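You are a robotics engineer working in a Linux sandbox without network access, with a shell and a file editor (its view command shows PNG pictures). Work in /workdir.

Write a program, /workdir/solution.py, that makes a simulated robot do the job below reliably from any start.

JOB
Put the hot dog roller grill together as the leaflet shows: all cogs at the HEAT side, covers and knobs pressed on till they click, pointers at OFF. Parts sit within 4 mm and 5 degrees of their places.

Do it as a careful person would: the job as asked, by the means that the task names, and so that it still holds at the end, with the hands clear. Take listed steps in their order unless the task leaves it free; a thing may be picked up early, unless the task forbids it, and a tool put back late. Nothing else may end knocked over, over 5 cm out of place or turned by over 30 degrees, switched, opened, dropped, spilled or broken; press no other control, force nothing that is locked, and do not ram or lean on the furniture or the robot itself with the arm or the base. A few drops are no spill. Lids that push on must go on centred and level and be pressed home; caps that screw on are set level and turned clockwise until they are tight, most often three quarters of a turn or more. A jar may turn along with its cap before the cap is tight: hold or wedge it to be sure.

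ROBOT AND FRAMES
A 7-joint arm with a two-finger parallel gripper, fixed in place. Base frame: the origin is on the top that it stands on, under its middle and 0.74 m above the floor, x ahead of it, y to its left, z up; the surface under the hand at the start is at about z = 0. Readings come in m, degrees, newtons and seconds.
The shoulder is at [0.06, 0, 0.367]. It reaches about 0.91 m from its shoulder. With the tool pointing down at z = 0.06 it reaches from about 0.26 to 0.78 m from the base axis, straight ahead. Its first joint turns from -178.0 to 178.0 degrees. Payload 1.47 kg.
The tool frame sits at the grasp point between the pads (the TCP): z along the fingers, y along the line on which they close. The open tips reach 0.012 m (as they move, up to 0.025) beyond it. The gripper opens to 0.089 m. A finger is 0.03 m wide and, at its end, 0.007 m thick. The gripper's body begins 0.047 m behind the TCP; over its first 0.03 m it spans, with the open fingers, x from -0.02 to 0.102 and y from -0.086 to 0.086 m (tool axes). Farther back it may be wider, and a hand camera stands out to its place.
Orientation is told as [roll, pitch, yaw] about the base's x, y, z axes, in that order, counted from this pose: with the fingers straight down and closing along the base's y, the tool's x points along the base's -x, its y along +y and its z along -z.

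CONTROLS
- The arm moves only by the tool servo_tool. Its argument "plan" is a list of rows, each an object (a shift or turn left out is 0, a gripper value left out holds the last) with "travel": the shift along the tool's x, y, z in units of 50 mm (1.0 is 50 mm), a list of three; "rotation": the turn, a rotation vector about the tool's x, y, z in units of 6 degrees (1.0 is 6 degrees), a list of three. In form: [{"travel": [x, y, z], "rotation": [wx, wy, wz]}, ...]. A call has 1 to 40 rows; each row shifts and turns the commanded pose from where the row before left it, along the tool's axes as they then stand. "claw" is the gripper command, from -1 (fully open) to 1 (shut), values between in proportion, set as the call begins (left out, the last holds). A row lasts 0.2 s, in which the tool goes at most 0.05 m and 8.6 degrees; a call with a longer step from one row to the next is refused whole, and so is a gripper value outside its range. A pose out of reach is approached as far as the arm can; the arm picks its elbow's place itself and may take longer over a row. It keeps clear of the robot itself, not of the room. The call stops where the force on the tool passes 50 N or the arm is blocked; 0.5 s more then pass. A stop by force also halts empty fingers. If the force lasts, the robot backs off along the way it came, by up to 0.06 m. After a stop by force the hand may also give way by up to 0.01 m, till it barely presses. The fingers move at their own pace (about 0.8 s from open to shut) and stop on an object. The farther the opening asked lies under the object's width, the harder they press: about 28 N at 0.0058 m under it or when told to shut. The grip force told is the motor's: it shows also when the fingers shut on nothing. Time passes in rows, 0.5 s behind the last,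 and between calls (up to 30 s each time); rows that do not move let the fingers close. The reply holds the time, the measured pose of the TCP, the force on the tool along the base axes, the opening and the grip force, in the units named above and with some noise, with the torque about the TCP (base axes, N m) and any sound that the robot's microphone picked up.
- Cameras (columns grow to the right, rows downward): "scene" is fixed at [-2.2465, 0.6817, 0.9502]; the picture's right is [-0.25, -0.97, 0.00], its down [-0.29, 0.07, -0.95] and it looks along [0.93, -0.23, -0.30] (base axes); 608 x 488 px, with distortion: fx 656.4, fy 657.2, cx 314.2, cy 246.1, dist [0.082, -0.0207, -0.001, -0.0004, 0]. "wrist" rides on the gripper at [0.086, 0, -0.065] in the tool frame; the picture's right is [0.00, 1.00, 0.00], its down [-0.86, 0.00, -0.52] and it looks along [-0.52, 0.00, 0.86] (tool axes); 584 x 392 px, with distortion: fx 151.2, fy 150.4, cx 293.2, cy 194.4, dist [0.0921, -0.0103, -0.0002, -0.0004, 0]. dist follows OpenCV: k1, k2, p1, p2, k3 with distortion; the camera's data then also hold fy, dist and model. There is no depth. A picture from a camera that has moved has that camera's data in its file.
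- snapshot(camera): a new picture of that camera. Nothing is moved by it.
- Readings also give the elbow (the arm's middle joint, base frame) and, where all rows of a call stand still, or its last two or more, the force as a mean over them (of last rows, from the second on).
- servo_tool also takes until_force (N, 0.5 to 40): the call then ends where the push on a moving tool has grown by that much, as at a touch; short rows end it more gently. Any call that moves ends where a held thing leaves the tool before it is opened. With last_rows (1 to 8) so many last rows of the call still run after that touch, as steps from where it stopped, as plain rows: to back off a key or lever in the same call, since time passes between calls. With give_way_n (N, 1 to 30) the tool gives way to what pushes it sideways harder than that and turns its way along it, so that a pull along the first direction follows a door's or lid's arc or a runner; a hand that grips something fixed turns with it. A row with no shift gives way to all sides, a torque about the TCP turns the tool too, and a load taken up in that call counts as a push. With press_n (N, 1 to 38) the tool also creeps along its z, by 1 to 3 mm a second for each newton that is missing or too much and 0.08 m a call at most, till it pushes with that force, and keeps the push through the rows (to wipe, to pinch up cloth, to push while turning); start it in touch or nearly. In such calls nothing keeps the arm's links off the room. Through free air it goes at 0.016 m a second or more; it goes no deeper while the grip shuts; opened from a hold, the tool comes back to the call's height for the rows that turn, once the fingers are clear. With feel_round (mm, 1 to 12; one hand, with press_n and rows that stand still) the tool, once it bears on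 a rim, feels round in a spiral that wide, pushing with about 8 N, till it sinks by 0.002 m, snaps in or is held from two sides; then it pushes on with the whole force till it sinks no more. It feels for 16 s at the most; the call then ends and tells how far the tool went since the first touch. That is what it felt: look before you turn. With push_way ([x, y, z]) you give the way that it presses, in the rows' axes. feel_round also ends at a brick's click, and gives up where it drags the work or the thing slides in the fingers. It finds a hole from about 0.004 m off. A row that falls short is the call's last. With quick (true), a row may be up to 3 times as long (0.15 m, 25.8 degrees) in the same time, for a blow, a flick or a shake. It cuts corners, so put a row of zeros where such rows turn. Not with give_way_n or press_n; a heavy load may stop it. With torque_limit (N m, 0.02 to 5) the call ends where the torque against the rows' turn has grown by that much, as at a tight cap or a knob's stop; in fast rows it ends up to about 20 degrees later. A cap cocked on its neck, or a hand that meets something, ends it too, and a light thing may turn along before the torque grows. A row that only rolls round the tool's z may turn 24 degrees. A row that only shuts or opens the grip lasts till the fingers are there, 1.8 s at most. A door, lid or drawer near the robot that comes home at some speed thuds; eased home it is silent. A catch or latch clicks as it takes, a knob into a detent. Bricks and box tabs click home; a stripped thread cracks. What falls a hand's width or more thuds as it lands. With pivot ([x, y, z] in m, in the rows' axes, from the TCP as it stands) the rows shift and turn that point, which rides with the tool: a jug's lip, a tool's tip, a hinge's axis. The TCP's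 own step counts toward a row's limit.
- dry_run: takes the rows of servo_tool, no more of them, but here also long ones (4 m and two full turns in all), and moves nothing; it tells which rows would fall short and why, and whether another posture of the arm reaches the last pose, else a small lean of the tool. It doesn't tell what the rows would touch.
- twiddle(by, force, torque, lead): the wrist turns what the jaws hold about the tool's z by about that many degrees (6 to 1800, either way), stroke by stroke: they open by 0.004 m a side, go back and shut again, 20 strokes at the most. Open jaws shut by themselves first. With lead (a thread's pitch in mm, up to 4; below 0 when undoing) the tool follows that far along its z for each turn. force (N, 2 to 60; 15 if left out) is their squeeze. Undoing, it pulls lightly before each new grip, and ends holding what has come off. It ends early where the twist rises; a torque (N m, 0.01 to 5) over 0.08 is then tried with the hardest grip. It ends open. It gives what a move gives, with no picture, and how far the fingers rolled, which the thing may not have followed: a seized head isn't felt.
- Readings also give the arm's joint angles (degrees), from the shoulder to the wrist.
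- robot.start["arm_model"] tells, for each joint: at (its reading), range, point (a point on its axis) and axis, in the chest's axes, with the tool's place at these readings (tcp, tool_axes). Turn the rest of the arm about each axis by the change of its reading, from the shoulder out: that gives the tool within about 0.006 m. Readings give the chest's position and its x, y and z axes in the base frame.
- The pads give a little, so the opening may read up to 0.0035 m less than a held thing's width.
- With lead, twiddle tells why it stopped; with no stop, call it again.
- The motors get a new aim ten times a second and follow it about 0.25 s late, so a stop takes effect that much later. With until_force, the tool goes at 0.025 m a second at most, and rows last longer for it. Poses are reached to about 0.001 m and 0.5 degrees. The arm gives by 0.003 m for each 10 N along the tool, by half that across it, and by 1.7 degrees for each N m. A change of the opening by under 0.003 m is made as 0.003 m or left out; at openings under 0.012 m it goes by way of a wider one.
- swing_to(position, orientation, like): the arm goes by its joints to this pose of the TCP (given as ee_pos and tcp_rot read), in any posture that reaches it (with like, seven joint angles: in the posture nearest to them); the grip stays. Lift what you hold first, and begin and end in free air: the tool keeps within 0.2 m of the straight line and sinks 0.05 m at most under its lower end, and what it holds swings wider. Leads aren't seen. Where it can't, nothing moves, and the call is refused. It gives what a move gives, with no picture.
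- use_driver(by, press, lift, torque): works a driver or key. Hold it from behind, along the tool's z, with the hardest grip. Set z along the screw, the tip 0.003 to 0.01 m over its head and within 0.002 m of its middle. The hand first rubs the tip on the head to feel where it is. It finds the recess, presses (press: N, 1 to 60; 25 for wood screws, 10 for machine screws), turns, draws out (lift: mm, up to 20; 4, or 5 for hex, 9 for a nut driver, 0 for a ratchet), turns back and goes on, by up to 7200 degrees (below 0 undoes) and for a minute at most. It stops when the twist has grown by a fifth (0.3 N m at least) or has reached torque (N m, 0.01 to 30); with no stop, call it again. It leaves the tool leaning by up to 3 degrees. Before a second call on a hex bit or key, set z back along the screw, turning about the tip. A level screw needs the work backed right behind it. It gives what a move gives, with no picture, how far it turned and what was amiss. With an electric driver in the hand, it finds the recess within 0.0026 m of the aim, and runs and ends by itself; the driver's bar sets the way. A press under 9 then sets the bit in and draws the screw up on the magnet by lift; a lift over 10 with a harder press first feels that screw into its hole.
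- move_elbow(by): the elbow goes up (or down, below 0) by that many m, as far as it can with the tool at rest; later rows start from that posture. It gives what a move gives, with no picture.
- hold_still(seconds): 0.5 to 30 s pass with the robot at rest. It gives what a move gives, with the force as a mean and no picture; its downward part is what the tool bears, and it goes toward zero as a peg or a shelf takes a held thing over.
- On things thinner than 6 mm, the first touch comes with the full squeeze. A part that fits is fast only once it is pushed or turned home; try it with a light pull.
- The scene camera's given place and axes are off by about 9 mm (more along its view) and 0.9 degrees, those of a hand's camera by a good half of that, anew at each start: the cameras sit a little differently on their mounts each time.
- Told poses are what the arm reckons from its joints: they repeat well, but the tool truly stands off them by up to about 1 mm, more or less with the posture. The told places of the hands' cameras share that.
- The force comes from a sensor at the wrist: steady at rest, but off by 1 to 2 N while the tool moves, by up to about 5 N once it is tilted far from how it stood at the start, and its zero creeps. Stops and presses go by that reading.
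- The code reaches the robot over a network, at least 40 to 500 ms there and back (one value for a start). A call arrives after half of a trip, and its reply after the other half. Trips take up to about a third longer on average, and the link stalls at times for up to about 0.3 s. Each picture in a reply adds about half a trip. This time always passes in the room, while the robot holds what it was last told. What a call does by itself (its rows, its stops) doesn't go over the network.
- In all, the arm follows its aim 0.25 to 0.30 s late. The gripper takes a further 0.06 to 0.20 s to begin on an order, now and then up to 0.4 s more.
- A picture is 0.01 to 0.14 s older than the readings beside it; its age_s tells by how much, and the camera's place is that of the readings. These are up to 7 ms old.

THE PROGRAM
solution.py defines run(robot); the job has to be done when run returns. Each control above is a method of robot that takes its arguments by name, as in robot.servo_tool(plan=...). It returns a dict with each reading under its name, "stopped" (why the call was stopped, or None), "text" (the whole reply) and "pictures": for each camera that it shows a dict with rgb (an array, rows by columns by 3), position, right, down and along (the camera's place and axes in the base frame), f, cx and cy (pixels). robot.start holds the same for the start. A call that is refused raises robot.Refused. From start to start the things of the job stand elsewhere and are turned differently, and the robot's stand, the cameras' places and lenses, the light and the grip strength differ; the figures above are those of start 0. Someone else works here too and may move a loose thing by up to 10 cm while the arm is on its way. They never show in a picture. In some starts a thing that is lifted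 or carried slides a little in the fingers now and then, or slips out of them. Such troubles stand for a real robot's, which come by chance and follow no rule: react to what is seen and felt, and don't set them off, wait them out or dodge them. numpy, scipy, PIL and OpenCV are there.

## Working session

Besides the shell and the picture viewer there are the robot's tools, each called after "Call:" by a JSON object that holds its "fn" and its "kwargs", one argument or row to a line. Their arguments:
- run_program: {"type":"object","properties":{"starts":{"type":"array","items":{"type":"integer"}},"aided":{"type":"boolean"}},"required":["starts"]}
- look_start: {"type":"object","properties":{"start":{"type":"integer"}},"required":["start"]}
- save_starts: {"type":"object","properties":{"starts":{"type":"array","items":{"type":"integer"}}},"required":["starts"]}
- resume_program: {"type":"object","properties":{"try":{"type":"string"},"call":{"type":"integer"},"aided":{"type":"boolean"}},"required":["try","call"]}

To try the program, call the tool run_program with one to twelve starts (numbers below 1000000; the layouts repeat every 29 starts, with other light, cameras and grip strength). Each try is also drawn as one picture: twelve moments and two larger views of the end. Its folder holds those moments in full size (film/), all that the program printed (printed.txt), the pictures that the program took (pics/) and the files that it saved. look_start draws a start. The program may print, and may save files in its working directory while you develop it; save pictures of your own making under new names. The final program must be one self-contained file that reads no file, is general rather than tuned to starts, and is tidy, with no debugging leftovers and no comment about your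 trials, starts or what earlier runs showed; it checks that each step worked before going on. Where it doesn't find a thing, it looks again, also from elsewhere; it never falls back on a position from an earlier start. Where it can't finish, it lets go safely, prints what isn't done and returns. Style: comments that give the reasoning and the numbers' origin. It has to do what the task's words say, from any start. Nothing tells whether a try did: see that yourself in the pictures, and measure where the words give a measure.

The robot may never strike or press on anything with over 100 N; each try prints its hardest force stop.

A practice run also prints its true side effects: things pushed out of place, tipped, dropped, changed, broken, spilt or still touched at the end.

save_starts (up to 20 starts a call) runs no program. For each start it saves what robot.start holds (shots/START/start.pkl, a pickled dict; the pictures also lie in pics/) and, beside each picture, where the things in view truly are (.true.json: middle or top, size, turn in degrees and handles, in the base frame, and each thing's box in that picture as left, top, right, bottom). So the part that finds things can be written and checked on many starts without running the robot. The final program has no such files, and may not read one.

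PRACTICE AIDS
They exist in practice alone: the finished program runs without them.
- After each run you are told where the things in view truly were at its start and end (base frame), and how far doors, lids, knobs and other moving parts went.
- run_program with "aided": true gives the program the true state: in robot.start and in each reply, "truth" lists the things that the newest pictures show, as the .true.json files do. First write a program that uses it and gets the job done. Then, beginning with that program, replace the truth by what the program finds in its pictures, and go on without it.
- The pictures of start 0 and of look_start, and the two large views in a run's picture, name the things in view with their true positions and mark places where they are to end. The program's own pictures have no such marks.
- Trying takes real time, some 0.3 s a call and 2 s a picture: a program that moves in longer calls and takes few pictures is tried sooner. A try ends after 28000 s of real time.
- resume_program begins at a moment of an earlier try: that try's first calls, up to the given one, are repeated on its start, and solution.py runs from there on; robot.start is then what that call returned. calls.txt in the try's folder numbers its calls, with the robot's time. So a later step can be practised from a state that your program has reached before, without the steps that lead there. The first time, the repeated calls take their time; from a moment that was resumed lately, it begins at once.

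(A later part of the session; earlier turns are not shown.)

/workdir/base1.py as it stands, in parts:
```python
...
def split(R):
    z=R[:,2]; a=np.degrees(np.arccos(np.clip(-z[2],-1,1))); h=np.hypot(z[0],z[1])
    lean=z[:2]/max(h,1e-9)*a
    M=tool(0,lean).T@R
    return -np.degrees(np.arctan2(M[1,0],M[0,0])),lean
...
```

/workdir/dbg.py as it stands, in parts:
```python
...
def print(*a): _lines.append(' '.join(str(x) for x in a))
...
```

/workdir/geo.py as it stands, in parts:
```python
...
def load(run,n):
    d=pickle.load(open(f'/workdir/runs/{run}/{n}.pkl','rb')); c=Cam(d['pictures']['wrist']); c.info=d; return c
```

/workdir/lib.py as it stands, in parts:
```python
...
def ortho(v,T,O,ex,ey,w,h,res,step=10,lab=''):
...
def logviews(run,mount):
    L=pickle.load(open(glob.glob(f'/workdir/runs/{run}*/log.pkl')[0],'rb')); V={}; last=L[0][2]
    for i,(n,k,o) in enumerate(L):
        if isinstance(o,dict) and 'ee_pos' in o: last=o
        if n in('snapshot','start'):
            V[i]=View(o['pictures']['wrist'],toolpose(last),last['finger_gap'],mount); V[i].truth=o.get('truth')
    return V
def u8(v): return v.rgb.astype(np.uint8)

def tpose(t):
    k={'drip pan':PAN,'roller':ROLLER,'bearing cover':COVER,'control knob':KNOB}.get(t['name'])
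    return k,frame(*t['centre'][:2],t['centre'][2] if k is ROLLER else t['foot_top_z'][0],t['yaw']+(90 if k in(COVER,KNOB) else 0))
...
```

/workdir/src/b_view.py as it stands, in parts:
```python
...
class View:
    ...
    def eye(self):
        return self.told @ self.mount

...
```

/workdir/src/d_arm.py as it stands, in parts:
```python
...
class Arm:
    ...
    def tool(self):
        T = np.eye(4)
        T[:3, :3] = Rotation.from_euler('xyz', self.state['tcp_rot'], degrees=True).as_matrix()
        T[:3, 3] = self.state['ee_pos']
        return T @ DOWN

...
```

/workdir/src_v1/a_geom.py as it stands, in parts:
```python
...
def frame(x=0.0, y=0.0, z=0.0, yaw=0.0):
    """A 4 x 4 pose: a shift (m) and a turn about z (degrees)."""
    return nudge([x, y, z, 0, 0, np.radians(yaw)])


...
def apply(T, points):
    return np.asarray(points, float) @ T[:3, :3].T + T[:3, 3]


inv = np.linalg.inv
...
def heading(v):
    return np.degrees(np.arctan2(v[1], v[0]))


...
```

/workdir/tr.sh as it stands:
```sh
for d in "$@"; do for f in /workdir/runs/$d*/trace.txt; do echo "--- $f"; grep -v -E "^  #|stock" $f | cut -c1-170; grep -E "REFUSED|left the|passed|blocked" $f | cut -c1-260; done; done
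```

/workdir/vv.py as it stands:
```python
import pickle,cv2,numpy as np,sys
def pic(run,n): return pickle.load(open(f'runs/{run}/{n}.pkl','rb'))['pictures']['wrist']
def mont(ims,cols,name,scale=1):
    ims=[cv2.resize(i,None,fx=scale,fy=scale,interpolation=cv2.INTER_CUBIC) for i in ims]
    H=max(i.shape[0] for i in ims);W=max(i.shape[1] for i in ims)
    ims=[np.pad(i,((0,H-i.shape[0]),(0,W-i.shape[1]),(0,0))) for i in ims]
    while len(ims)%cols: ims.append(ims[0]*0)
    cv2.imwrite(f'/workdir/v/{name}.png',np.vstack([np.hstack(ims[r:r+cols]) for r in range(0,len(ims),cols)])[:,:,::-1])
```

```bash
cd /workdir && sh tr.sh 017_start30 | grep -v -E "check grill|local grill" | cut -c1-130
```

```text
--- /workdir/runs/017_start30/trace.txt
first 0.8101694915254237
grill [ 0.271  -0.2191] -86.2 0.87 [ 5.7 -1.4  0.7] [-0.27  0.31 -0.41]
== drip pan [0.   0.03]
  refind [-0.2  1.6  0. ] 0.2 0.99 TRUE[-1.8 0.1 0.0] yaw-0.1 tilt0
  plan True [ 4.500e-01 -8.501e+01  3.000e-02  3.491e+01  0.000e+00  0.000e+00] [  0.28 -53.82   0.08  32.36   0.     0.  ]
  refind [0.1 0.1 0. ] -0.1 0.96 TRUE[-1.9 -0.0 0.0] yaw-0.0 tilt0
  grip [-0. -0.  1.] [-0.5  0.1 -0.3] 0.71 TRUE[1.9 0.3 0.4] yaw-0.2 tilt1
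  grip [1.2 2.2 5.3] [-3.8  0.2 -0.3] 0.4 TRUE[0.0 -1.6 3.0] yaw-0.3 tilt3
  grip [-1.   0.1  0.2] [-0.2 -0.9  0.3] 0.36 TRUE[0.4 -1.4 2.3] yaw-0.6 tilt1
  touch at [0.7 0.2 3.7] 0.4 [-1.6, 1.7, 4.4] [0.01, 0.05, 0.03]
  grip [0.2 0.1 0.3] [-0.1  0.2  0.1] 0.37 TRUE[0.8 -2.0 2.5] yaw0.3 tilt1
  touch at [ 0.6 -0.   3.9] 0.2 [-1.9, 1.5, 5.0] [0.03, 0.06, 0.03]
  grip [0.1 0.3 0.4] [-0.5  0.   0. ] 0.35 TRUE[0.6 -1.7 2.9] yaw0.4 tilt1
  touch at [0.9 0.2 3.9] 0.1 [-1.8, 2.1, 4.7] [-0.06, 0.04, 0.04]
TROUBLE drip pan: the drip pan does not go in
TROUBLE drip pan: the arm fell short
TROUBLE drip pan: the part slipped out of the fingers
  DROPPED [{'name': 'drip pan', 'centre': [0.006, -0.299, 0.009], 'size': [0.16, 0.16, 0.018], 'yaw': 180.0, 'tilt': 0, 'foot_top_
  refind [-1.5  2.3  0. ] -0.1 0.99 TRUE[-1.2 -1.3 0.0] yaw0.0 tilt0
  plan True [ 3.300e-01 -1.138e+02  3.000e-02 -2.378e+01  0.000e+00  0.000e+00] [  0.28 -53.82   0.08  32.36   0.     0.  ]
  refind [0.2 0.1 0. ] -0.1 0.92 TRUE[-1.4 -1.4 0.0] yaw0.1 tilt0
  grip [-0.   0.2  0.5] [-0.4  0.1 -0. ] 0.92 TRUE[2.1 0.1 0.9] yaw-0.1 tilt1
  grip [1.  0.4 0.4] [-0.6 -0.2 -0.2] 0.57 TRUE[0.8 0.0 1.0] yaw-0.1 tilt1
  grip [ 7.8 -0.1 -0.1] [-0.   3.1  0.1] 0.33 TRUE[-6.5 -0.4 0.4] yaw0.2 tilt0
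  touch at [1.  0.4 2.3] 0.8 [-0.3, 0.0, 1.4] [0.16, 0.06, -0.04]
  RESULT drip pan False [-0.1  0.   0. ] 0.7 0.07 TRUE[-5.1 0.4 3.0] yaw0.2 tilt2
== roller [0.0003 0.102 ]
  refind [ 3.1 -0.4  0. ] -0.2 0.76 TRUE[-1.0 1.6 0.0] yaw-0.2 tilt3
  plan True [3.000e-01 3.673e+01 4.000e-02 5.052e+01 0.000e+00 0.000e+00] [  0.38 -35.38   0.1   50.8    0.     0.  ]
  refind [-0.1  0.1 -0. ] 0.1 0.7 TRUE[-0.9 1.6 0.0] yaw-0.3 tilt3
  grip [-0.  0.  0.] [0. 0. 0.] 1 TRUE[-0.6 -0.9 0.1] yaw-0.3 tilt2
  grip [-0.2  0.  -0. ] [-0. -0. -0.] 1 TRUE[-0.6 -0.4 0.3] yaw0.2 tilt2
  grip [0.1 0.  0. ] [-0. -0.  0.] 1 TRUE[-0.1 -0.3 0.2] yaw0.1 tilt2
  touch at [ 0.3 -0.5  0. ] 0.1 [-0.9, -0.6, -0.3] [-0.09, -0.03, -0.06]
  RESULT roller False [0.5 0.4 3.8] 0.1 0.53 TRUE[0.3 -0.8 0.0] yaw0.2 tilt2
== roller [0.0003 0.066 ]
  refind [-1.  -0.3  0. ] 0.0 0.62 TRUE[0.2 0.3 0.0] yaw-0.5 tilt3
  plan True [ 0.21 12.3   0.04 25.81  0.    0.  ] [  0.36 -39.04   0.1   47.15   0.     0.  ]
  refind [0.2 0.1 0. ] 0.2 0.55 TRUE[-0.0 0.2 0.0] yaw-0.7 tilt3
  grip [0.3 0.  0. ] [ 0. -0.  0.] 0.76 TRUE[0.4 0.0 0.9] yaw0.2 tilt3
  grip [0.1 0.  0. ] [ 0. -0.  0.] 1 TRUE[-0.1 -0.2 -0.4] yaw0.2 tilt3
  grip [-0.4  0.   0. ] [-0.  0.  0.] 1 TRUE[0.3 -0.2 -0.1] yaw0.2 tilt3
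  touch at [ 0.1 -0.2 -0.2] 0.3 [-1.5, 0.0, 0.9] [0.19, 0.01, -0.03]
  RESULT roller False [-0.2 -0.8  3.8] 0.3 0.4 TRUE[-0.2 -1.9 0.0] yaw0.2 tilt11
== roller [0.0003 0.03  ]
  refind [-0.3  0.5  0. ] -0.0 0.62 TRUE[-0.2 0.5 0.0] yaw-0.3 tilt3
  plan True [ 0.24 22.52  0.04 36.19  0.    0.  ] [  0.33 -43.27   0.1   42.92   0.     0.  ]
  refind [ 0.4  0.1 -0. ] -0.0 0.57 TRUE[-0.5 0.4 0.0] yaw-0.3 tilt3
  grip [0.1 0.  0. ] [-0. -0.  0.] 1 TRUE[-0.6 -0.2 0.6] yaw-0.4 tilt3
  grip [-0.5  0.   0. ] [0. 0. 0.] 1 TRUE[-0.1 0.1 0.1] yaw0.3 tilt3
  grip [ 0.1 -0.   0. ] [ 0.  0. -0.] 1 TRUE[-0.6 -0.2 0.7] yaw0.3 tilt3
  touch at [0.8 0.1 0.1] 0.2 [-0.3, -0.4, -1.2] [0.01, -0.03, 0.0]
  RESULT roller False [ 0.7 -0.1  2.2] 0.1 0.32 TRUE[0.4 -2.0 0.0] yaw0.2 tilt11
== roller [ 0.0003 -0.006 ]
  refind [ 0.9 -1.6  0. ] 0.5 0.7 TRUE[-0.3 -0.0 0.0] yaw-0.6 tilt3
  plan True [ 2.5000e-01  3.4010e+01  4.0000e-02 -1.3258e+02  0.0000e+00  0.0000e+00] [  0.31 -48.17   0.1   38.02   0.     0.  ]
  refind [-0.  -0.2  0. ] -0.1 0.62 TRUE[-0.2 0.2 0.0] yaw-0.5 tilt3
  grip [0.3 0.  0. ] [-0.  0.  0.] 1 TRUE[-1.1 0.7 0.5] yaw0.5 tilt3
  grip [ 0.3 -0.  -0. ] [-0. -0. -0.] 0.74 TRUE[-0.6 -0.1 0.2] yaw0.1 tilt3
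  grip [0.1 0.  0. ] [ 0.  0. -0.] 0.99 TRUE[0.2 -0.7 0.6] yaw0.1 tilt3
  touch at [ 0.2 -0.4  0.2] 0.0 [-0.9, -0.3, 0.3] [-0.11, -0.03, -0.1]
  RESULT roller False [-0.1  0.5  0.7] 0.2 0.37 TRUE[-0.9 -1.0 0.0] yaw0.2 tilt11
== roller [ 0.0003 -0.042 ]
TROUBLE roller: the arm fell short
  refind [-0.  -3.9  0. ] -1.8 0.59 TRUE[-0.1 2.6 0.0] yaw0.3 tilt3
  plan True [ 0.2   0.88  0.04 15.15  0.    0.  ] [ 2.7000e-01 -5.1560e+01  1.0000e-01 -1.4538e+02  0.0000e+00  0.0000e+00]
  refind [-0.1  4.   0. ] 1.1 0.61 TRUE[-0.0 -1.4 0.0] yaw-0.8 tilt3
  grip [0.7 0.  0. ] [-0. -0.  0.] 1 TRUE[0.5 -0.8 0.1] yaw0.3 tilt1
  draw out [inf 3.9 7.6 5.2 4.8 inf inf inf inf]
  grip [-0.9 -0.   0. ] [-0.  0.  0.] 1 TRUE[0.8 0.0 0.2] yaw0.4 tilt1
  grip [-0.  0.  0.] [0. 0. 0.] 1 TRUE[0.2 0.1 0.0] yaw0.4 tilt1
  touch at [-0.1 -0.5 -0. ] 0.2 [-0.9, -0.1, 1.1] [-0.27, -0.07, -0.06]
  RESULT roller False [-1.2 -2.4  3.4] -0.7 0.45 TRUE[-0.3 -1.1 0.0] yaw0.2 tilt11
== bearing cover [-0.12  0.03]
  refind [-1.2  2.5  0. ] 0.0 0.97 TRUE[-1.0 0.3 0.0] yaw-0.6 tilt0
  plan True [ 6.000e-01 -5.991e+01  3.000e-02  3.249e+01  0.000e+00  0.000e+00] [  0.27 -21.34   0.13 -25.16   0.     0.  ]
  refind [0.2 0.1 0. ] 0.0 0.97 TRUE[-1.3 0.2 0.0] yaw-0.6 tilt0
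  grip [-0.2  0.   1.4] [ 0.   0.6 -0.2] 0.76 TRUE[0.6 -0.7 -1.2] yaw0.2 tilt0
TROUBLE bearing cover: the part slipped out of the fingers
  DROPPED [{'name': 'bearing cover', 'centre': [0.349, -0.512, 0.008], 'size': [0.03, 0.208, 0.016], 'yaw': -7.0, 'tilt': 0, 'foot
  refind [-0.9  2.1  0. ] -0.2 0.98 TRUE[-1.1 0.4 0.0] yaw0.4 tilt0
  plan True [ 6.000e-01 -6.127e+01  3.000e-02  3.611e+01  0.000e+00  0.000e+00] [  0.27 -21.34   0.13 -25.16   0.     0.  ]
  refind [0.1 0.3 0. ] 0.0 0.95 TRUE[-1.1 0.1 0.0] yaw0.4 tilt0
  grip [-0.4 -0.1  1.2] [-0.   0.6  0.1] 0.89 TRUE[1.3 0.4 -1.6] yaw0.3 tilt0
  grip [0.2 0.5 0.2] [-0.  -1.1 -0.2] 0.49 TRUE[0.5 0.2 -0.4] yaw-0.0 tilt1
  grip [-0.4  0.4 -2.3] [-0.  -0.4 -0.1] 0.52 TRUE[0.9 -0.4 2.3] yaw-0.2 tilt0
  touch at [ 0.1 -0.5  3.2] 0.5 [-1.3, -0.5, 0.6] [0.04, 0.0, -0.01]
  RESULT bearing cover True [-0.7 -0.3  0.6] -0.3 0.49 TRUE[-1.0 -0.5 0.0] yaw-0.8 tilt0
== bearing cover [0.12 0.03]
  refind [-0.3  2.8  0. ] -0.0 0.98 TRUE[-1.2 1.0 0.0] yaw-0.6 tilt0
  plan True [ 6.600e-01 -5.562e+01  3.000e-02  3.979e+01  0.000e+00  0.000e+00] [  0.43 -51.96   0.13 -55.77   0.     0.  ]
  refind [-0.2  0.4  0. ] -0.1 0.96 TRUE[-1.0 0.7 0.0] yaw-0.5 tilt0
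  grip [-0.  -0.3  0.7] [ 0.   0.2 -0.3] 0.88 TRUE[0.9 0.1 -1.0] yaw-0.6 tilt0
  grip [0.4 0.8 0.5] [-0.   0.4  0.1] 0.86 TRUE[-0.4 0.5 -0.6] yaw0.2 tilt0
  grip [ 0.2 -0.  -0.6] [-0.  -0.6 -0.1] 0.91 TRUE[-0.2 0.2 -0.1] yaw0.1 tilt1
  touch at [ 0.  -0.9  1.2] 0.2 [-0.9, 0.1, 0.4] [0.04, -0.01, -0.01]
  RESULT bearing cover True [-1.1 -0.3 -0.4] -0.1 0.71 TRUE[-0.9 -0.1 0.0] yaw0.2 tilt0
== control knob [-0.085 -0.108]
  refind [ 1.4 -3.4  0. ] -2.1 1.0 TRUE[0.9 0.6 0.0] yaw0.1 tilt0
  plan True [ 7.000e-01 -7.851e+01  3.000e-02  9.064e+01  7.000e-02  6.000e+00] [  0.17 -54.71   0.08 -53.52  -3.57  -4.82]
  refind [ 0.2 -0.4  0. ] 1.4 0.97 TRUE[0.8 1.0 0.0] yaw-1.2 tilt0
  grip [0.2 0.1 0.4] [0.1 0.  1.5] 0.98 TRUE[1.3 -0.5 -0.1] yaw0.1 tilt0
TROUBLE control knob: the part slipped out of the fingers
  DROPPED [{'name': 'control knob', 'centre': [0.26, -0.488, 0.01], 'size': [0.032, 0.032, 0.02], 'yaw': -81.0, 'tilt': 180, 'foot
  refind [-2.1 -1.6  0. ] -4.3 1.0 TRUE[0.4 -1.0 0.0] yaw-3.3 tilt0
  plan False [ 7.600e-01 -6.465e+01  3.000e-02  6.000e-02  2.000e+01 -2.000e-02] [ 6.400e-01 -6.554e+01  3.000e-02 -4.554e+01  1.4
  refind [ 0.2 -0.1  0. ] -2.4 0.99 TRUE[0.3 -0.9 0.0] yaw-0.9 tilt0
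  grip [ 0.2  0.1 -0.1] [-0.1  0.   0. ] 0.95 TRUE[0.7 0.3 0.8] yaw-0.8 tilt0
  refind [ 0.1 -0.2  0. ] 0.0 1.0 TRUE[-1.8 -0.7 0.0] yaw-1.0 tilt0
  plan True [ 6.500e-01 -6.480e+01  3.000e-02 -5.985e+01 -3.010e+00 -5.190e+00] [  0.17 -54.71   0.08 -53.52  -3.57  -4.82]
  refind [-0.  -0.1  0. ] -1.6 1.0 TRUE[-1.7 -0.7 0.0] yaw0.5 tilt0
  grip [-0.   0.3  0.3] [0.1 0.2 0.9] 0.91 TRUE[-0.3 0.9 0.1] yaw1.4 tilt0
  grip [-0.1 -0.1  0. ] [-0.2  0.2 -1.9] 0.75 TRUE[-0.3 0.4 1.4] yaw-0.6 tilt1
  grip [ 0.  -0.1 -0.2] [0.1 0.  1.4] 0.79 TRUE[0.2 0.3 1.6] yaw0.5 tilt0
  touch at [-0.3  0.5  2. ] 0.2 [-0.1, 0.9, 1.0] [0.0, -0.07, 0.0]
  RESULT control knob True [ 0.4 -0.1  1.8] 0.9 1.0 TRUE[-0.5 0.5 -0.4] yaw0.2 tilt0
== control knob [ 0.085 -0.108]
TROUBLE control knob: no control knob is to be seen
TROUBLE control knob: no control knob is to be seen
TROUBLE control knob: no control knob is to be seen
TROUBLE control knob: no control knob is to be seen
TROUBLE control knob: no control knob is to be seen
TROUBLE control knob: no control knob is to be seen
Not done: the control knob and all that comes after it.
cpu 115.094137739
  #58 servo plan=3 t93 [8.6 -215.8 175.3] [-5.2 0.2 -0.4] F[-0.1 -0.1 -0.1] M[0.01 0.00 0.00] g0.0 q[-118 -45 23 180 26 40 60] sto
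  #263 servo plan=7 t398 [360.9 -518.9 160.1] [0.0 0.1 87.6] F[-0.4 -0.3 -0.1] M[0.04 -0.06 -0.01] g0.0 q[-50 37 -12 95 10 49 27] 
  #355 swing  t527 [236.8 -464.0 175.6] [-0.6 -1.9 77.9] F[-0.4 0.0 -0.4] M[0.01 -0.06 0.00] g0.0 q[-68 18 -2 120 3 43 30] the hel
```

```bash
cd /workdir && sh tr.sh 017_start35 | grep -v -E "check grill|local grill|refind|plan" | cut -c1-230 | awk '/== bearing/{f=1} f||/TROUBLE|RESULT|touch|DROP/'; cat runs/017_start35/printed.txt | tail -5
```

```text
  touch at [0.  0.5 7.3] 0.4 [0.3, 0.1, 0.7] [-0.14, -0.05, -0.05]
  touch at [-1.1  3.1  8.5] 0.2 [0.5, 0.3, 0.2] [-0.02, -0.07, -0.03]
  touch at [-0.5  0.6  7.5] 0.6 [-0.5, 0.3, 0.4] [0.01, -0.05, 0.01]
TROUBLE drip pan: the drip pan does not go in
  touch at [0.2 0.8 3.2] 0.2 [0.2, 0.0, -0.1] [-0.03, -0.09, 0.03]
  touch at [0.1 0.2 2.8] 0.3 [-0.5, 0.0, 0.0] [-0.08, -0.16, 0.01]
  RESULT drip pan False [ 0.3 -1.1 -0.9] -0.3 0.41 TRUE[0.1 -0.2 0.0] yaw-0.5 tilt0
  touch at [0.5 0.6 0.3] 0.2 [-0.3, -0.2, 1.7] [-0.36, -0.02, -0.04]
  RESULT roller False [-0.2  1.1  3.7] 0.3 0.45 TRUE[-0.9 1.4 0.0] yaw0.5 tilt11
  touch at [-0.5  0.3  0.2] 0.3 [-0.5, -0.9, 0.6] [0.28, 0.02, 0.07]
  RESULT roller False [-1.1 -0.6  2. ] -0.6 0.3 TRUE[-1.0 1.1 0.0] yaw-0.5 tilt11
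  touch at [-0.2  0.3 14. ] 0.6 [0.2, -0.1, -1.7] [-0.03, 0.01, 0.01]
  touch at [ 0.5  0.4 -0.3] 0.4 [-1.1, 0.5, 1.9] [0.26, 0.08, -0.02]
  RESULT roller False [-0.9  0.6  2.9] 0.5 0.44 TRUE[-1.2 -0.1 0.0] yaw-0.5 tilt11
TROUBLE roller: the part slipped out of the fingers
  DROPPED [{'name': 'roller', 'centre': [0.388, 0.035, 0.086], 'size': [0.238, 0.032, 0.032], 'yaw': -84.0, 'tilt': 34, 'foot_top_z': [0.064, 0.108]}, {'name': 'roller', 
  touch at [ 0.3  0.2 14. ] 0.8 [0.3, -0.4, -1.7] [0.03, 0.02, 0.01]
  touch at [ 0.4  0.2 -0.1] 0.2 [-0.2, -0.4, -1.1] [0.06, -0.02, 0.0]
  RESULT roller False [-1.2  0.9  3. ] 0.4 0.41 TRUE[-2.2 0.8 0.0] yaw-0.5 tilt34
  touch at [0.  0.6 0.8] 0.4 [-0.2, -0.7, -0.8] [0.01, -0.03, -0.02]
  RESULT roller False [-0.8 -1.4  2.2] -0.8 0.44 TRUE[-0.4 0.4 0.0] yaw-0.5 tilt34
== bearing cover [-0.12  0.03]
  grip [-0.4  0.2  1.1] [-0.   0.3  0.1] 0.9 TRUE[1.0 -0.3 -0.9] yaw-0.3 tilt0
  grip [-0.1  0.1 -3.5] [-0.  -1.5 -0.1] 0.55 TRUE[0.5 -1.0 2.0] yaw-0.5 tilt0
  grip [0.1 0.  2.1] [ 0.   0.8 -0. ] 0.48 TRUE[1.0 -0.4 0.7] yaw-0.5 tilt1
  touch at [0.1 0.3 1.7] 0.2 [0.0, -0.6, -0.1] [0.05, 0.04, 0.02]
  RESULT bearing cover True [ 0.2 -0.2  0.1] -0.0 0.5 TRUE[0.6 0.6 0.0] yaw0.5 tilt0
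== bearing cover [0.12 0.03]
TROUBLE bearing cover: no bearing cover is to be seen
  grip [-0.3  0.2  1.4] [-0.   0.6  0.2] 0.92 TRUE[0.7 -0.9 -1.3] yaw0.1 tilt0
  grip [ 0.  -0.1 -0.6] [ 0.  -0.4 -0.1] 0.76 TRUE[1.1 0.0 -0.7] yaw-0.3 tilt1
  grip [0.3 0.1 0.1] [ 0.   0.2 -0. ] 0.78 TRUE[0.8 -0.4 -0.9] yaw-0.4 tilt0
  touch at [0.3 0.  0.6] 0.3 [0.5, 0.0, -0.8] [-0.02, 0.07, 0.02]
  RESULT bearing cover True [-0.3  0.2  0.1] -0.3 0.67 TRUE[0.2 0.1 0.0] yaw-0.5 tilt0
== control knob [-0.085 -0.108]
  grip [0.1 0.3 0.3] [0.2 0.1 0.3] 1.0 TRUE[-0.1 0.1 0.0] yaw4.0 tilt0
TROUBLE control knob: the part slipped out of the fingers
  DROPPED [{'name': 'control knob', 'centre': [0.187, -0.402, 0.015], 'size': [0.032, 0.032, 0.02], 'yaw': -83.0, 'tilt': 95, 'foot_top_z': [-0.006, 0.037]}, {'name': 'co
TROUBLE control knob: the control knob is not where it was seen
  grip [0.3 0.4 0.3] [0.3 0.1 0.7] 0.98 TRUE[-0.0 -0.0 -0.5] yaw4.3 tilt0
  draw out [inf inf inf inf  8. inf inf inf inf]
  grip [ 0.1 -0.2  0.2] [-0.9  0.1 -4.8] 0.73 TRUE[0.3 -0.3 0.4] yaw-2.3 tilt2
  grip [-0.  -0.1 -0.1] [ 1.7 -0.   7.9] 0.15 TRUE[0.2 -0.9 0.2] yaw6.5 tilt2
  touch at [-0.5  0.7  1.8] 0.3 [0.4, 0.4, 0.8] [-0.02, 0.03, 0.01]
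  RESULT control knob True [ 0.6  0.2 -0. ] -0.2 0.37 TRUE[0.6 0.1 -0.4] yaw6.5 tilt0
== control knob [ 0.085 -0.108]
TROUBLE control knob: no control knob is to be seen
TROUBLE control knob: the control knob is not where it was seen
TROUBLE control knob: no control knob is to be seen
TROUBLE control knob: no control knob is to be seen
TROUBLE control knob: no control knob is to be seen
TROUBLE control knob: the control knob is not where it was seen
Not done: the control knob and all that comes after it.
cpu 128.349506176
```

```bash
cd /workdir && for r in 017_start30 017_start35; do echo $r; grep -E "^  #|TROUBLE" runs/$r/trace.txt | grep -B4 -E "slipped|fell short" | grep -v snap | cut -c1-330 | sed 's/; the commanded.*//'; done; python3 - <<'E'
import pickle
for r in ('017_start30','017_start35'):
    L=pickle.load(open(f'/workdir/runs/{r}/log.pkl','rb'))
    for i,(n,k,o) in enumerate(L):
        if isinstance(o,dict) and o.get('stopped') and 'as much as was asked' not in o['stopped']: print(r,i,[l for l in o['text'].split('\n') if 'stop' in l or 'heard' in l])
E
```

```text
017_start30
  #54 servo plan=5 t85 [220.2 -222.1 175.3] [-5.0 0.2 93.4] F[-0.3 0.1 -1.1] M[-0.02 0.06 -0.01] g3.2 q[-48 -24 -9 170 1 32 29]  
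  #55 servo plan=16 t90 [8.6 -216.3 175.1] [-5.1 0.2 -0.4] F[-0.3 0.2 -1.1] M[0.06 -0.04 -0.01] g3.2 q[-116 -44 20 180 24 39 62]  
  #56 servo plan=3 t91 [8.6 -216.2 174.8] [-5.1 0.2 -0.4] F[-0.1 0.1 -1.1] M[0.07 -0.02 -0.01] g3.2 q[-116 -44 20 180 24 39 62]  
  #57 servo plan=6 t92 [8.6 -215.7 158.8] [-5.0 0.1 -0.4] F[-0.2 0.0 -1.0] M[0.08 -0.01 0.00] g3.2 q[-117 -39 24 181 28 34 59]  {'out of reach, approached as far as the arm can': "row 1 (row 1: the arm would meet the robot's body; short by 0.011 m and 0.0 degrees)"}
TROUBLE drip pan: the arm fell short
  #58 servo plan=3 t93 [8.6 -215.8 175.3] [-5.2 0.2 -0.4] F[-0.1 -0.1 -0.1] M[0.01 0.00 0.00] g0.0 q[-118 -45 23 180 26 40 60] stopped in row 3: the held thing left the tool {'heard': 'thud'}
TROUBLE drip pan: the part slipped out of the fingers
--
  #203 servo plan=3 t306 [264.1 -228.6 175.1] [-0.1 0.0 93.8] F[-0.5 -0.3 -0.5] M[0.03 -0.07 -0.01] g28.1 q[-45 -15 -4 161 -2 34 39]  
  #204 servo plan=13 t309 [257.1 -0.6 175.2] [0.1 -0.1 166.0] F[-0.3 -0.4 -0.4] M[0.06 -0.05 -0.01] g28.1 q[-6 -47 10 181 10 46 7]  
  #205 servo plan=3 t310 [257.1 -0.7 175.1] [0.1 -0.1 166.0] F[-0.4 -0.5 -0.4] M[0.07 -0.06 -0.01] g28.1 q[-6 -47 10 181 10 46 7]  
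  #206 servo plan=4 t311 [256.9 -0.7 168.8] [0.1 -0.1 166.1] F[-0.4 -0.3 -0.3] M[0.03 -0.05 -0.01] g28.1 q[-14 -47 23 181 23 46 -1]  {'out of reach, approached as far as the arm can': "row 1 (row 1: the arm would meet the robot's body; short by 0.01 m and 0.0 degrees)"}
TROUBLE roller: the arm fell short
--
  #260 servo plan=1 claw=1.0 t394 [360.8 -519.0 29.6] [0.0 0.1 87.6] F[-0.7 -0.2 0.7] M[0.21 -0.06 0.04] g30.0 q[-52 52 -9 93 12 36 25]  
  #261 servo plan=7 t396 [360.8 -518.6 49.8] [0.0 0.1 87.6] F[-0.5 -0.3 -1.0] M[0.03 -0.07 -0.01] g30.0 q[-52 49 -10 94 12 38 25]  
  #263 servo plan=7 t398 [360.9 -518.9 160.1] [0.0 0.1 87.6] F[-0.4 -0.3 -0.1] M[0.04 -0.06 -0.01] g0.0 q[-50 37 -12 95 10 49 27] stopped in row 5: the held thing left the tool 
TROUBLE bearing cover: the part slipped out of the fingers
--
  #353 servo plan=7 t524 [200.1 -689.7 175.1] [-0.1 -6.1 12.4] F[-0.3 0.0 -0.7] M[0.00 -0.07 0.00] g30.7 q[-82 60 4 50 3 70 86]  
  #354 swing  t526 [226.9 -573.3 175.0] [-1.4 -3.7 45.8] F[-0.6 -0.1 -0.6] M[0.01 -0.09 0.00] g30.7 q[-76 35 1 95 4 52 57]  
  #355 swing  t527 [236.8 -464.0 175.6] [-0.6 -1.9 77.9] F[-0.4 0.0 -0.4] M[0.01 -0.06 0.00] g0.0 q[-68 18 -2 120 3 43 30] the held thing left the tool {'heard': 'thud'}
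TROUBLE control knob: the part slipped out of the fingers
017_start35
  #214 servo plan=1 claw=1.0 t408 [311.6 263.7 42.2] [0.0 0.0 -178.2] F[-0.1 0.6 0.1] M[-0.03 -0.10 0.06] g22.9 q[45 23 1 149 -3 8 47]  
  #215 servo plan=7 t411 [311.2 263.4 61.5] [0.1 0.1 -178.2] F[0.0 -0.3 -1.7] M[0.02 -0.05 0.00] g22.9 q[44 18 1 150 -3 12 47]  
  #217 servo plan=6 t413 [310.7 262.6 142.8] [0.0 0.1 -178.2] F[-0.1 -0.3 -0.8] M[0.00 -0.01 0.00] g0.0 q[43 2 3 151 -0 27 45] stopped in row 3: the held thing left the tool 
TROUBLE roller: the part slipped out of the fingers
--
  #363 servo plan=1 claw=1.0 t674 [185.5 -392.2 29.5] [0.3 -11.9 -99.8] F[0.4 -0.4 -0.2] M[0.01 0.03 0.00] g30.8 q[-58 31 -16 145 -25 -6 -126]  
  #364 servo plan=6 t676 [185.4 -392.8 49.8] [0.3 -11.9 -99.8] F[0.1 -0.2 -0.4] M[-0.01 0.02 0.01] g30.8 q[-59 26 -15 146 -26 -3 -126]  
  #366 servo plan=7 t678 [185.1 -391.5 173.5] [0.0 -11.8 -99.8] F[0.1 -0.4 -0.5] M[0.03 0.01 0.00] g0.0 q[-67 0 -5 149 -16 21 -138] stopped in row 6: the held thing left the tool 
TROUBLE control knob: the part slipped out of the fingers
017_start30 58 ['heard: thud', 'stopped in row 3: the held thing left the tool; the commanded pose is now the measured one']
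017_start30 263 ['stopped in row 5: the held thing left the tool; the commanded pose is now the measured one']
017_start30 355 ['heard: thud', 'stopped: the held thing left the tool; the commanded pose is now the measured one']
017_start35 217 ['stopped in row 3: the held thing left the tool; the commanded pose is now the measured one']
017_start35 366 ['stopped in row 6: the held thing left the tool; the commanded pose is now the measured one']
```

View /workdir/runs/017_start35/film.png

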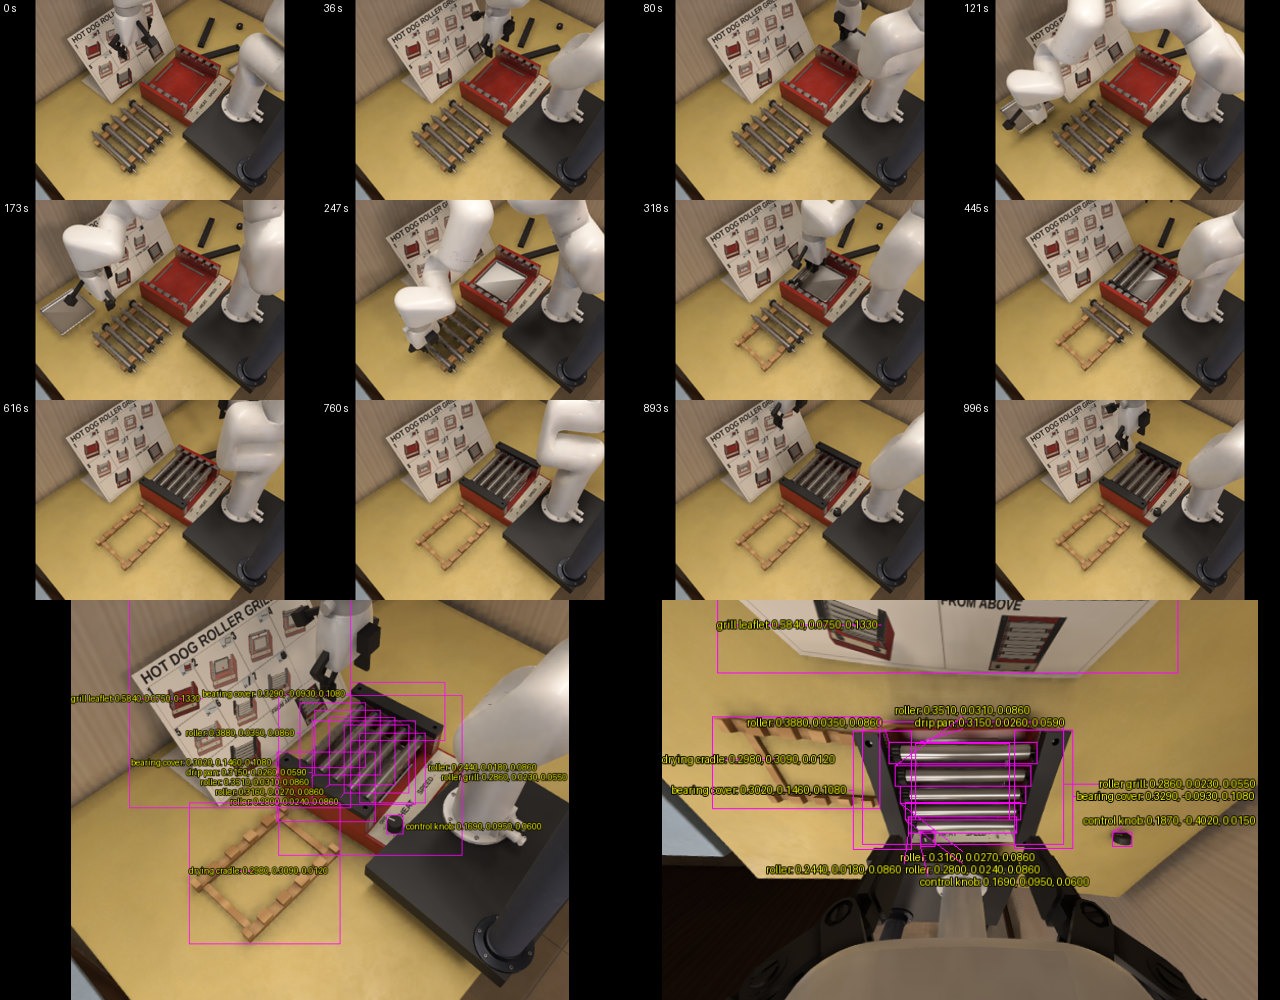

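```bash
cd /workdir && sh tr.sh 017_start35 | cut -c1-125 | awk '/== bearing/{exit} {print}' | grep -v -E "refind|plan|DROPP" | head -64
```

```text
--- /workdir/runs/017_start35/trace.txt
first 0.9452054794520548
grill [0.2854 0.0227] -83.5 0.94 [-2.5 -3.2 -8.3] [ 0.06  0.24 -0.43]
== drip pan [0.   0.03]
  grip [ 0.7 -0.4  0.7] [ 0.7 -0.  -0. ] 0.58 TRUE[0.7 -0.0 0.1] yaw-0.4 tilt1
  grip [ 3.9  1.2 -3.2] [-2.1  2.9 -0.1] 0.25 TRUE[-1.8 -2.4 19.4] yaw-0.5 tilt6
  check grill [0.1 0.1 0. ] -0.0 1.0
  grip [-2.5 -2.7  7. ] [ 4.9 -3.3  0.3] 0.53 TRUE[-0.7 0.6 4.2] yaw-0.2 tilt4
  local grill [ 0.1 -0.2  0.1] -0.01 0.94
  touch at [0.  0.5 7.3] 0.4 [0.3, 0.1, 0.7] [-0.14, -0.05, -0.05]
  grip [-2.2 -4.   6.3] [ 5.2  0.1 -0.1] 0.63 TRUE[2.1 3.1 4.9] yaw0.2 tilt3
  local grill [ 0.3 -0.1  0.1] -0.06 0.97
  touch at [-1.1  3.1  8.5] 0.2 [0.5, 0.3, 0.2] [-0.02, -0.07, -0.03]
  grip [ 1.9 -4.1  5. ] [ 4.5  1.3 -0.6] 0.46 TRUE[0.3 4.9 6.0] yaw-1.1 tilt3
  local grill [ 0.4 -0.2  0.3] -0.08 0.98
  touch at [-0.5  0.6  7.5] 0.6 [-0.5, 0.3, 0.4] [0.01, -0.05, 0.01]
TROUBLE drip pan: the drip pan does not go in
  grip [ 0.1 -0.2  1.3] [ 0.7 -0.   0.2] 0.51 TRUE[0.6 0.4 -0.9] yaw-0.3 tilt1
  grip [ 1.  -0.5  1.5] [1.1 3.2 0.2] 0.34 TRUE[-0.4 0.3 3.5] yaw0.7 tilt2
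  check grill [-0.2  0.1  0. ] -0.02 1.0
  grip [-0.4 -0.8  2. ] [ 1.3 -3.3 -0.3] 0.35 TRUE[-0.4 0.5 2.1] yaw0.2 tilt3
  local grill [ 0.1 -0.2  0.1] -0.11 0.93
  touch at [0.2 0.8 3.2] 0.2 [0.2, 0.0, -0.1] [-0.03, -0.09, 0.03]
  grip [0.1 0.  0.2] [ 0.   0.  -0.1] 0.34 TRUE[-0.6 0.3 1.5] yaw0.3 tilt1
  local grill [ 0.1 -0.3  0.2] -0.11 0.96
  touch at [0.1 0.2 2.8] 0.3 [-0.5, 0.0, 0.0] [-0.08, -0.16, 0.01]
  RESULT drip pan False [ 0.3 -1.1 -0.9] -0.3 0.41 TRUE[0.1 -0.2 0.0] yaw-0.5 tilt0
== roller [0.0003 0.102 ]
  grip [-0.  0.  0.] [ 0. -0.  0.] 1 TRUE[-0.6 0.3 0.4] yaw0.3 tilt2
  grip [-0.1  0.   0. ] [0. 0. 0.] 1 TRUE[-0.8 -0.1 0.0] yaw0.3 tilt2
  check grill [-0.3 -0.1  0. ] -0.04 1.0
  grip [0.1 0.  0. ] [0. 0. 0.] 1 TRUE[-0.4 -0.5 0.1] yaw0.3 tilt2
  local grill [-0.4 -0.  -0. ] -0.01 1.0
  touch at [0.5 0.6 0.3] 0.2 [-0.3, -0.2, 1.7] [-0.36, -0.02, -0.04]
  RESULT roller False [-0.2  1.1  3.7] 0.3 0.45 TRUE[-0.9 1.4 0.0] yaw0.5 tilt11
== roller [0.0003 0.066 ]
  grip [ 0.2  0.  -0. ] [ 0.  0. -0.] 1 TRUE[-0.3 -0.5 0.9] yaw-0.1 tilt3
  grip [-0.1  0.  -0. ] [ 0. -0.  0.] 1 TRUE[-0.1 0.2 0.9] yaw-0.4 tilt3
  check grill [-0. -0.  0.] -0.02 0.98
  grip [-0.2  0.  -0. ] [ 0. -0.  0.] 1 TRUE[-0.1 -0.0 0.6] yaw-0.4 tilt3
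  local grill [0.2 0.6 0.4] -0.06 0.98
  touch at [-0.5  0.3  0.2] 0.3 [-0.5, -0.9, 0.6] [0.28, 0.02, 0.07]
  RESULT roller False [-1.1 -0.6  2. ] -0.6 0.3 TRUE[-1.0 1.1 0.0] yaw-0.5 tilt11
== roller [0.0003 0.03  ]
  grip [0.4 0.  0. ] [-0.  0. -0.] 1 TRUE[-1.2 -0.1 0.6] yaw0.2 tilt3
  grip [0.8 0.  0. ] [0. 0. 0.] 0.63 TRUE[-1.8 0.2 0.4] yaw0.4 tilt3
  check grill [-0.2 -0.1  0. ] 0.02 1.0
  grip [-0.6  0.   0. ] [0. 0. 0.] 0.71 TRUE[-1.5 -0.1 -0.0] yaw0.4 tilt3
  local grill [-0.7  0.5  0.5] 0.01 1.0
  touch at [-0.2  0.3 14. ] 0.6 [0.2, -0.1, -1.7] [-0.03, 0.01, 0.01]
  grip [0.1 0.  0. ] [ 0. -0. -0.] 0.44 TRUE[-1.8 -0.1 0.7] yaw0.5 tilt4
  local grill [-0.5  0.5  0.5] 0.0 1.0
  touch at [ 0.5  0.4 -0.3] 0.4 [-1.1, 0.5, 1.9] [0.26, 0.08, -0.02]
  RESULT roller False [-0.9  0.6  2.9] 0.5 0.44 TRUE[-1.2 -0.1 0.0] yaw-0.5 tilt11
== roller [ 0.0003 -0.006 ]
  grip [-0.4  0.  -0. ] [ 0. -0. -0.] 1 TRUE[-0.8 0.0 0.3] yaw0.2 tilt3
TROUBLE roller: the part slipped out of the fingers
  grip [0.4 0.  0. ] [ 0.  0. -0.] 1 TRUE[-1.1 0.2 0.4] yaw-0.5 tilt26
  grip [ 0.7  0.  -0. ] [-0. -0.  0.] 0.41 TRUE[-1.8 -0.7 0.7] yaw0.3 tilt26
  check grill [-0.2 -0.   0. ] 0.01 1.0
  grip [-0.1 -0.  -0. ] [0. 0. 0.] 0.86 TRUE[-1.7 0.1 0.6] yaw0.3 tilt26
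  local grill [-0.5  0.2  0.5] -0.0 1.0
  touch at [ 0.3  0.2 14. ] 0.8 [0.3, -0.4, -1.7] [0.03, 0.02, 0.01]
  grip [ 0.5  0.  -0. ] [0. 0. 0.] 0.53 TRUE[-1.3 0.0 0.2] yaw0.3 tilt27
```

```bash
cd /workdir && cat >> lib.py <<'E'
def load(run):
    d=glob.glob(f'/workdir/runs/{run}*')[0]
    G,m=pickle.load(open(d+'/cal.pkl','rb')); return G,logviews(d.split('/')[-1],m)
def heldviews(V,name):
    out=[]
    for i,v in V.items():
        T=[t for t in v.truth or [] if t['name']==name]
        k=T and tpose(T[0])[0]
        if T and abs(v.gap-k.width)<0.002:
            t=min(T,key=lambda t:np.linalg.norm((np.array(t['centre'])-v.tool[:3,3])))
            p=frame(*t['centre'],tpose(t)[1][0,0]*0+heading(tpose(t)[1][:,0]))@frame(z=-k.bulk.mean(0)[2])
            if np.linalg.norm(p[:3,3]-v.tool[:3,3])<0.1: out.append((i,v,p,t))
    return out
E
cat > t12.py <<'E'
from lib import *
G,V=load('017_start35')
ims=[]
for i,v,p,t in heldviews(V,'roller'):
    if apply(inv(p),v.eye[:3,3])[0]<0: ims.append(ortho(v,p,(-115,-20,11),(0,1,0),(1,0,0),40,45,0.125,5,str(i)))
mont(ims[:10],5,'r1')
ims=[u8(v) for i,v,p,t in heldviews(V,'drip pan')]
mont(ims[:6],3,'r2')
E
python3 t12.py
```

```text
(no output)
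```

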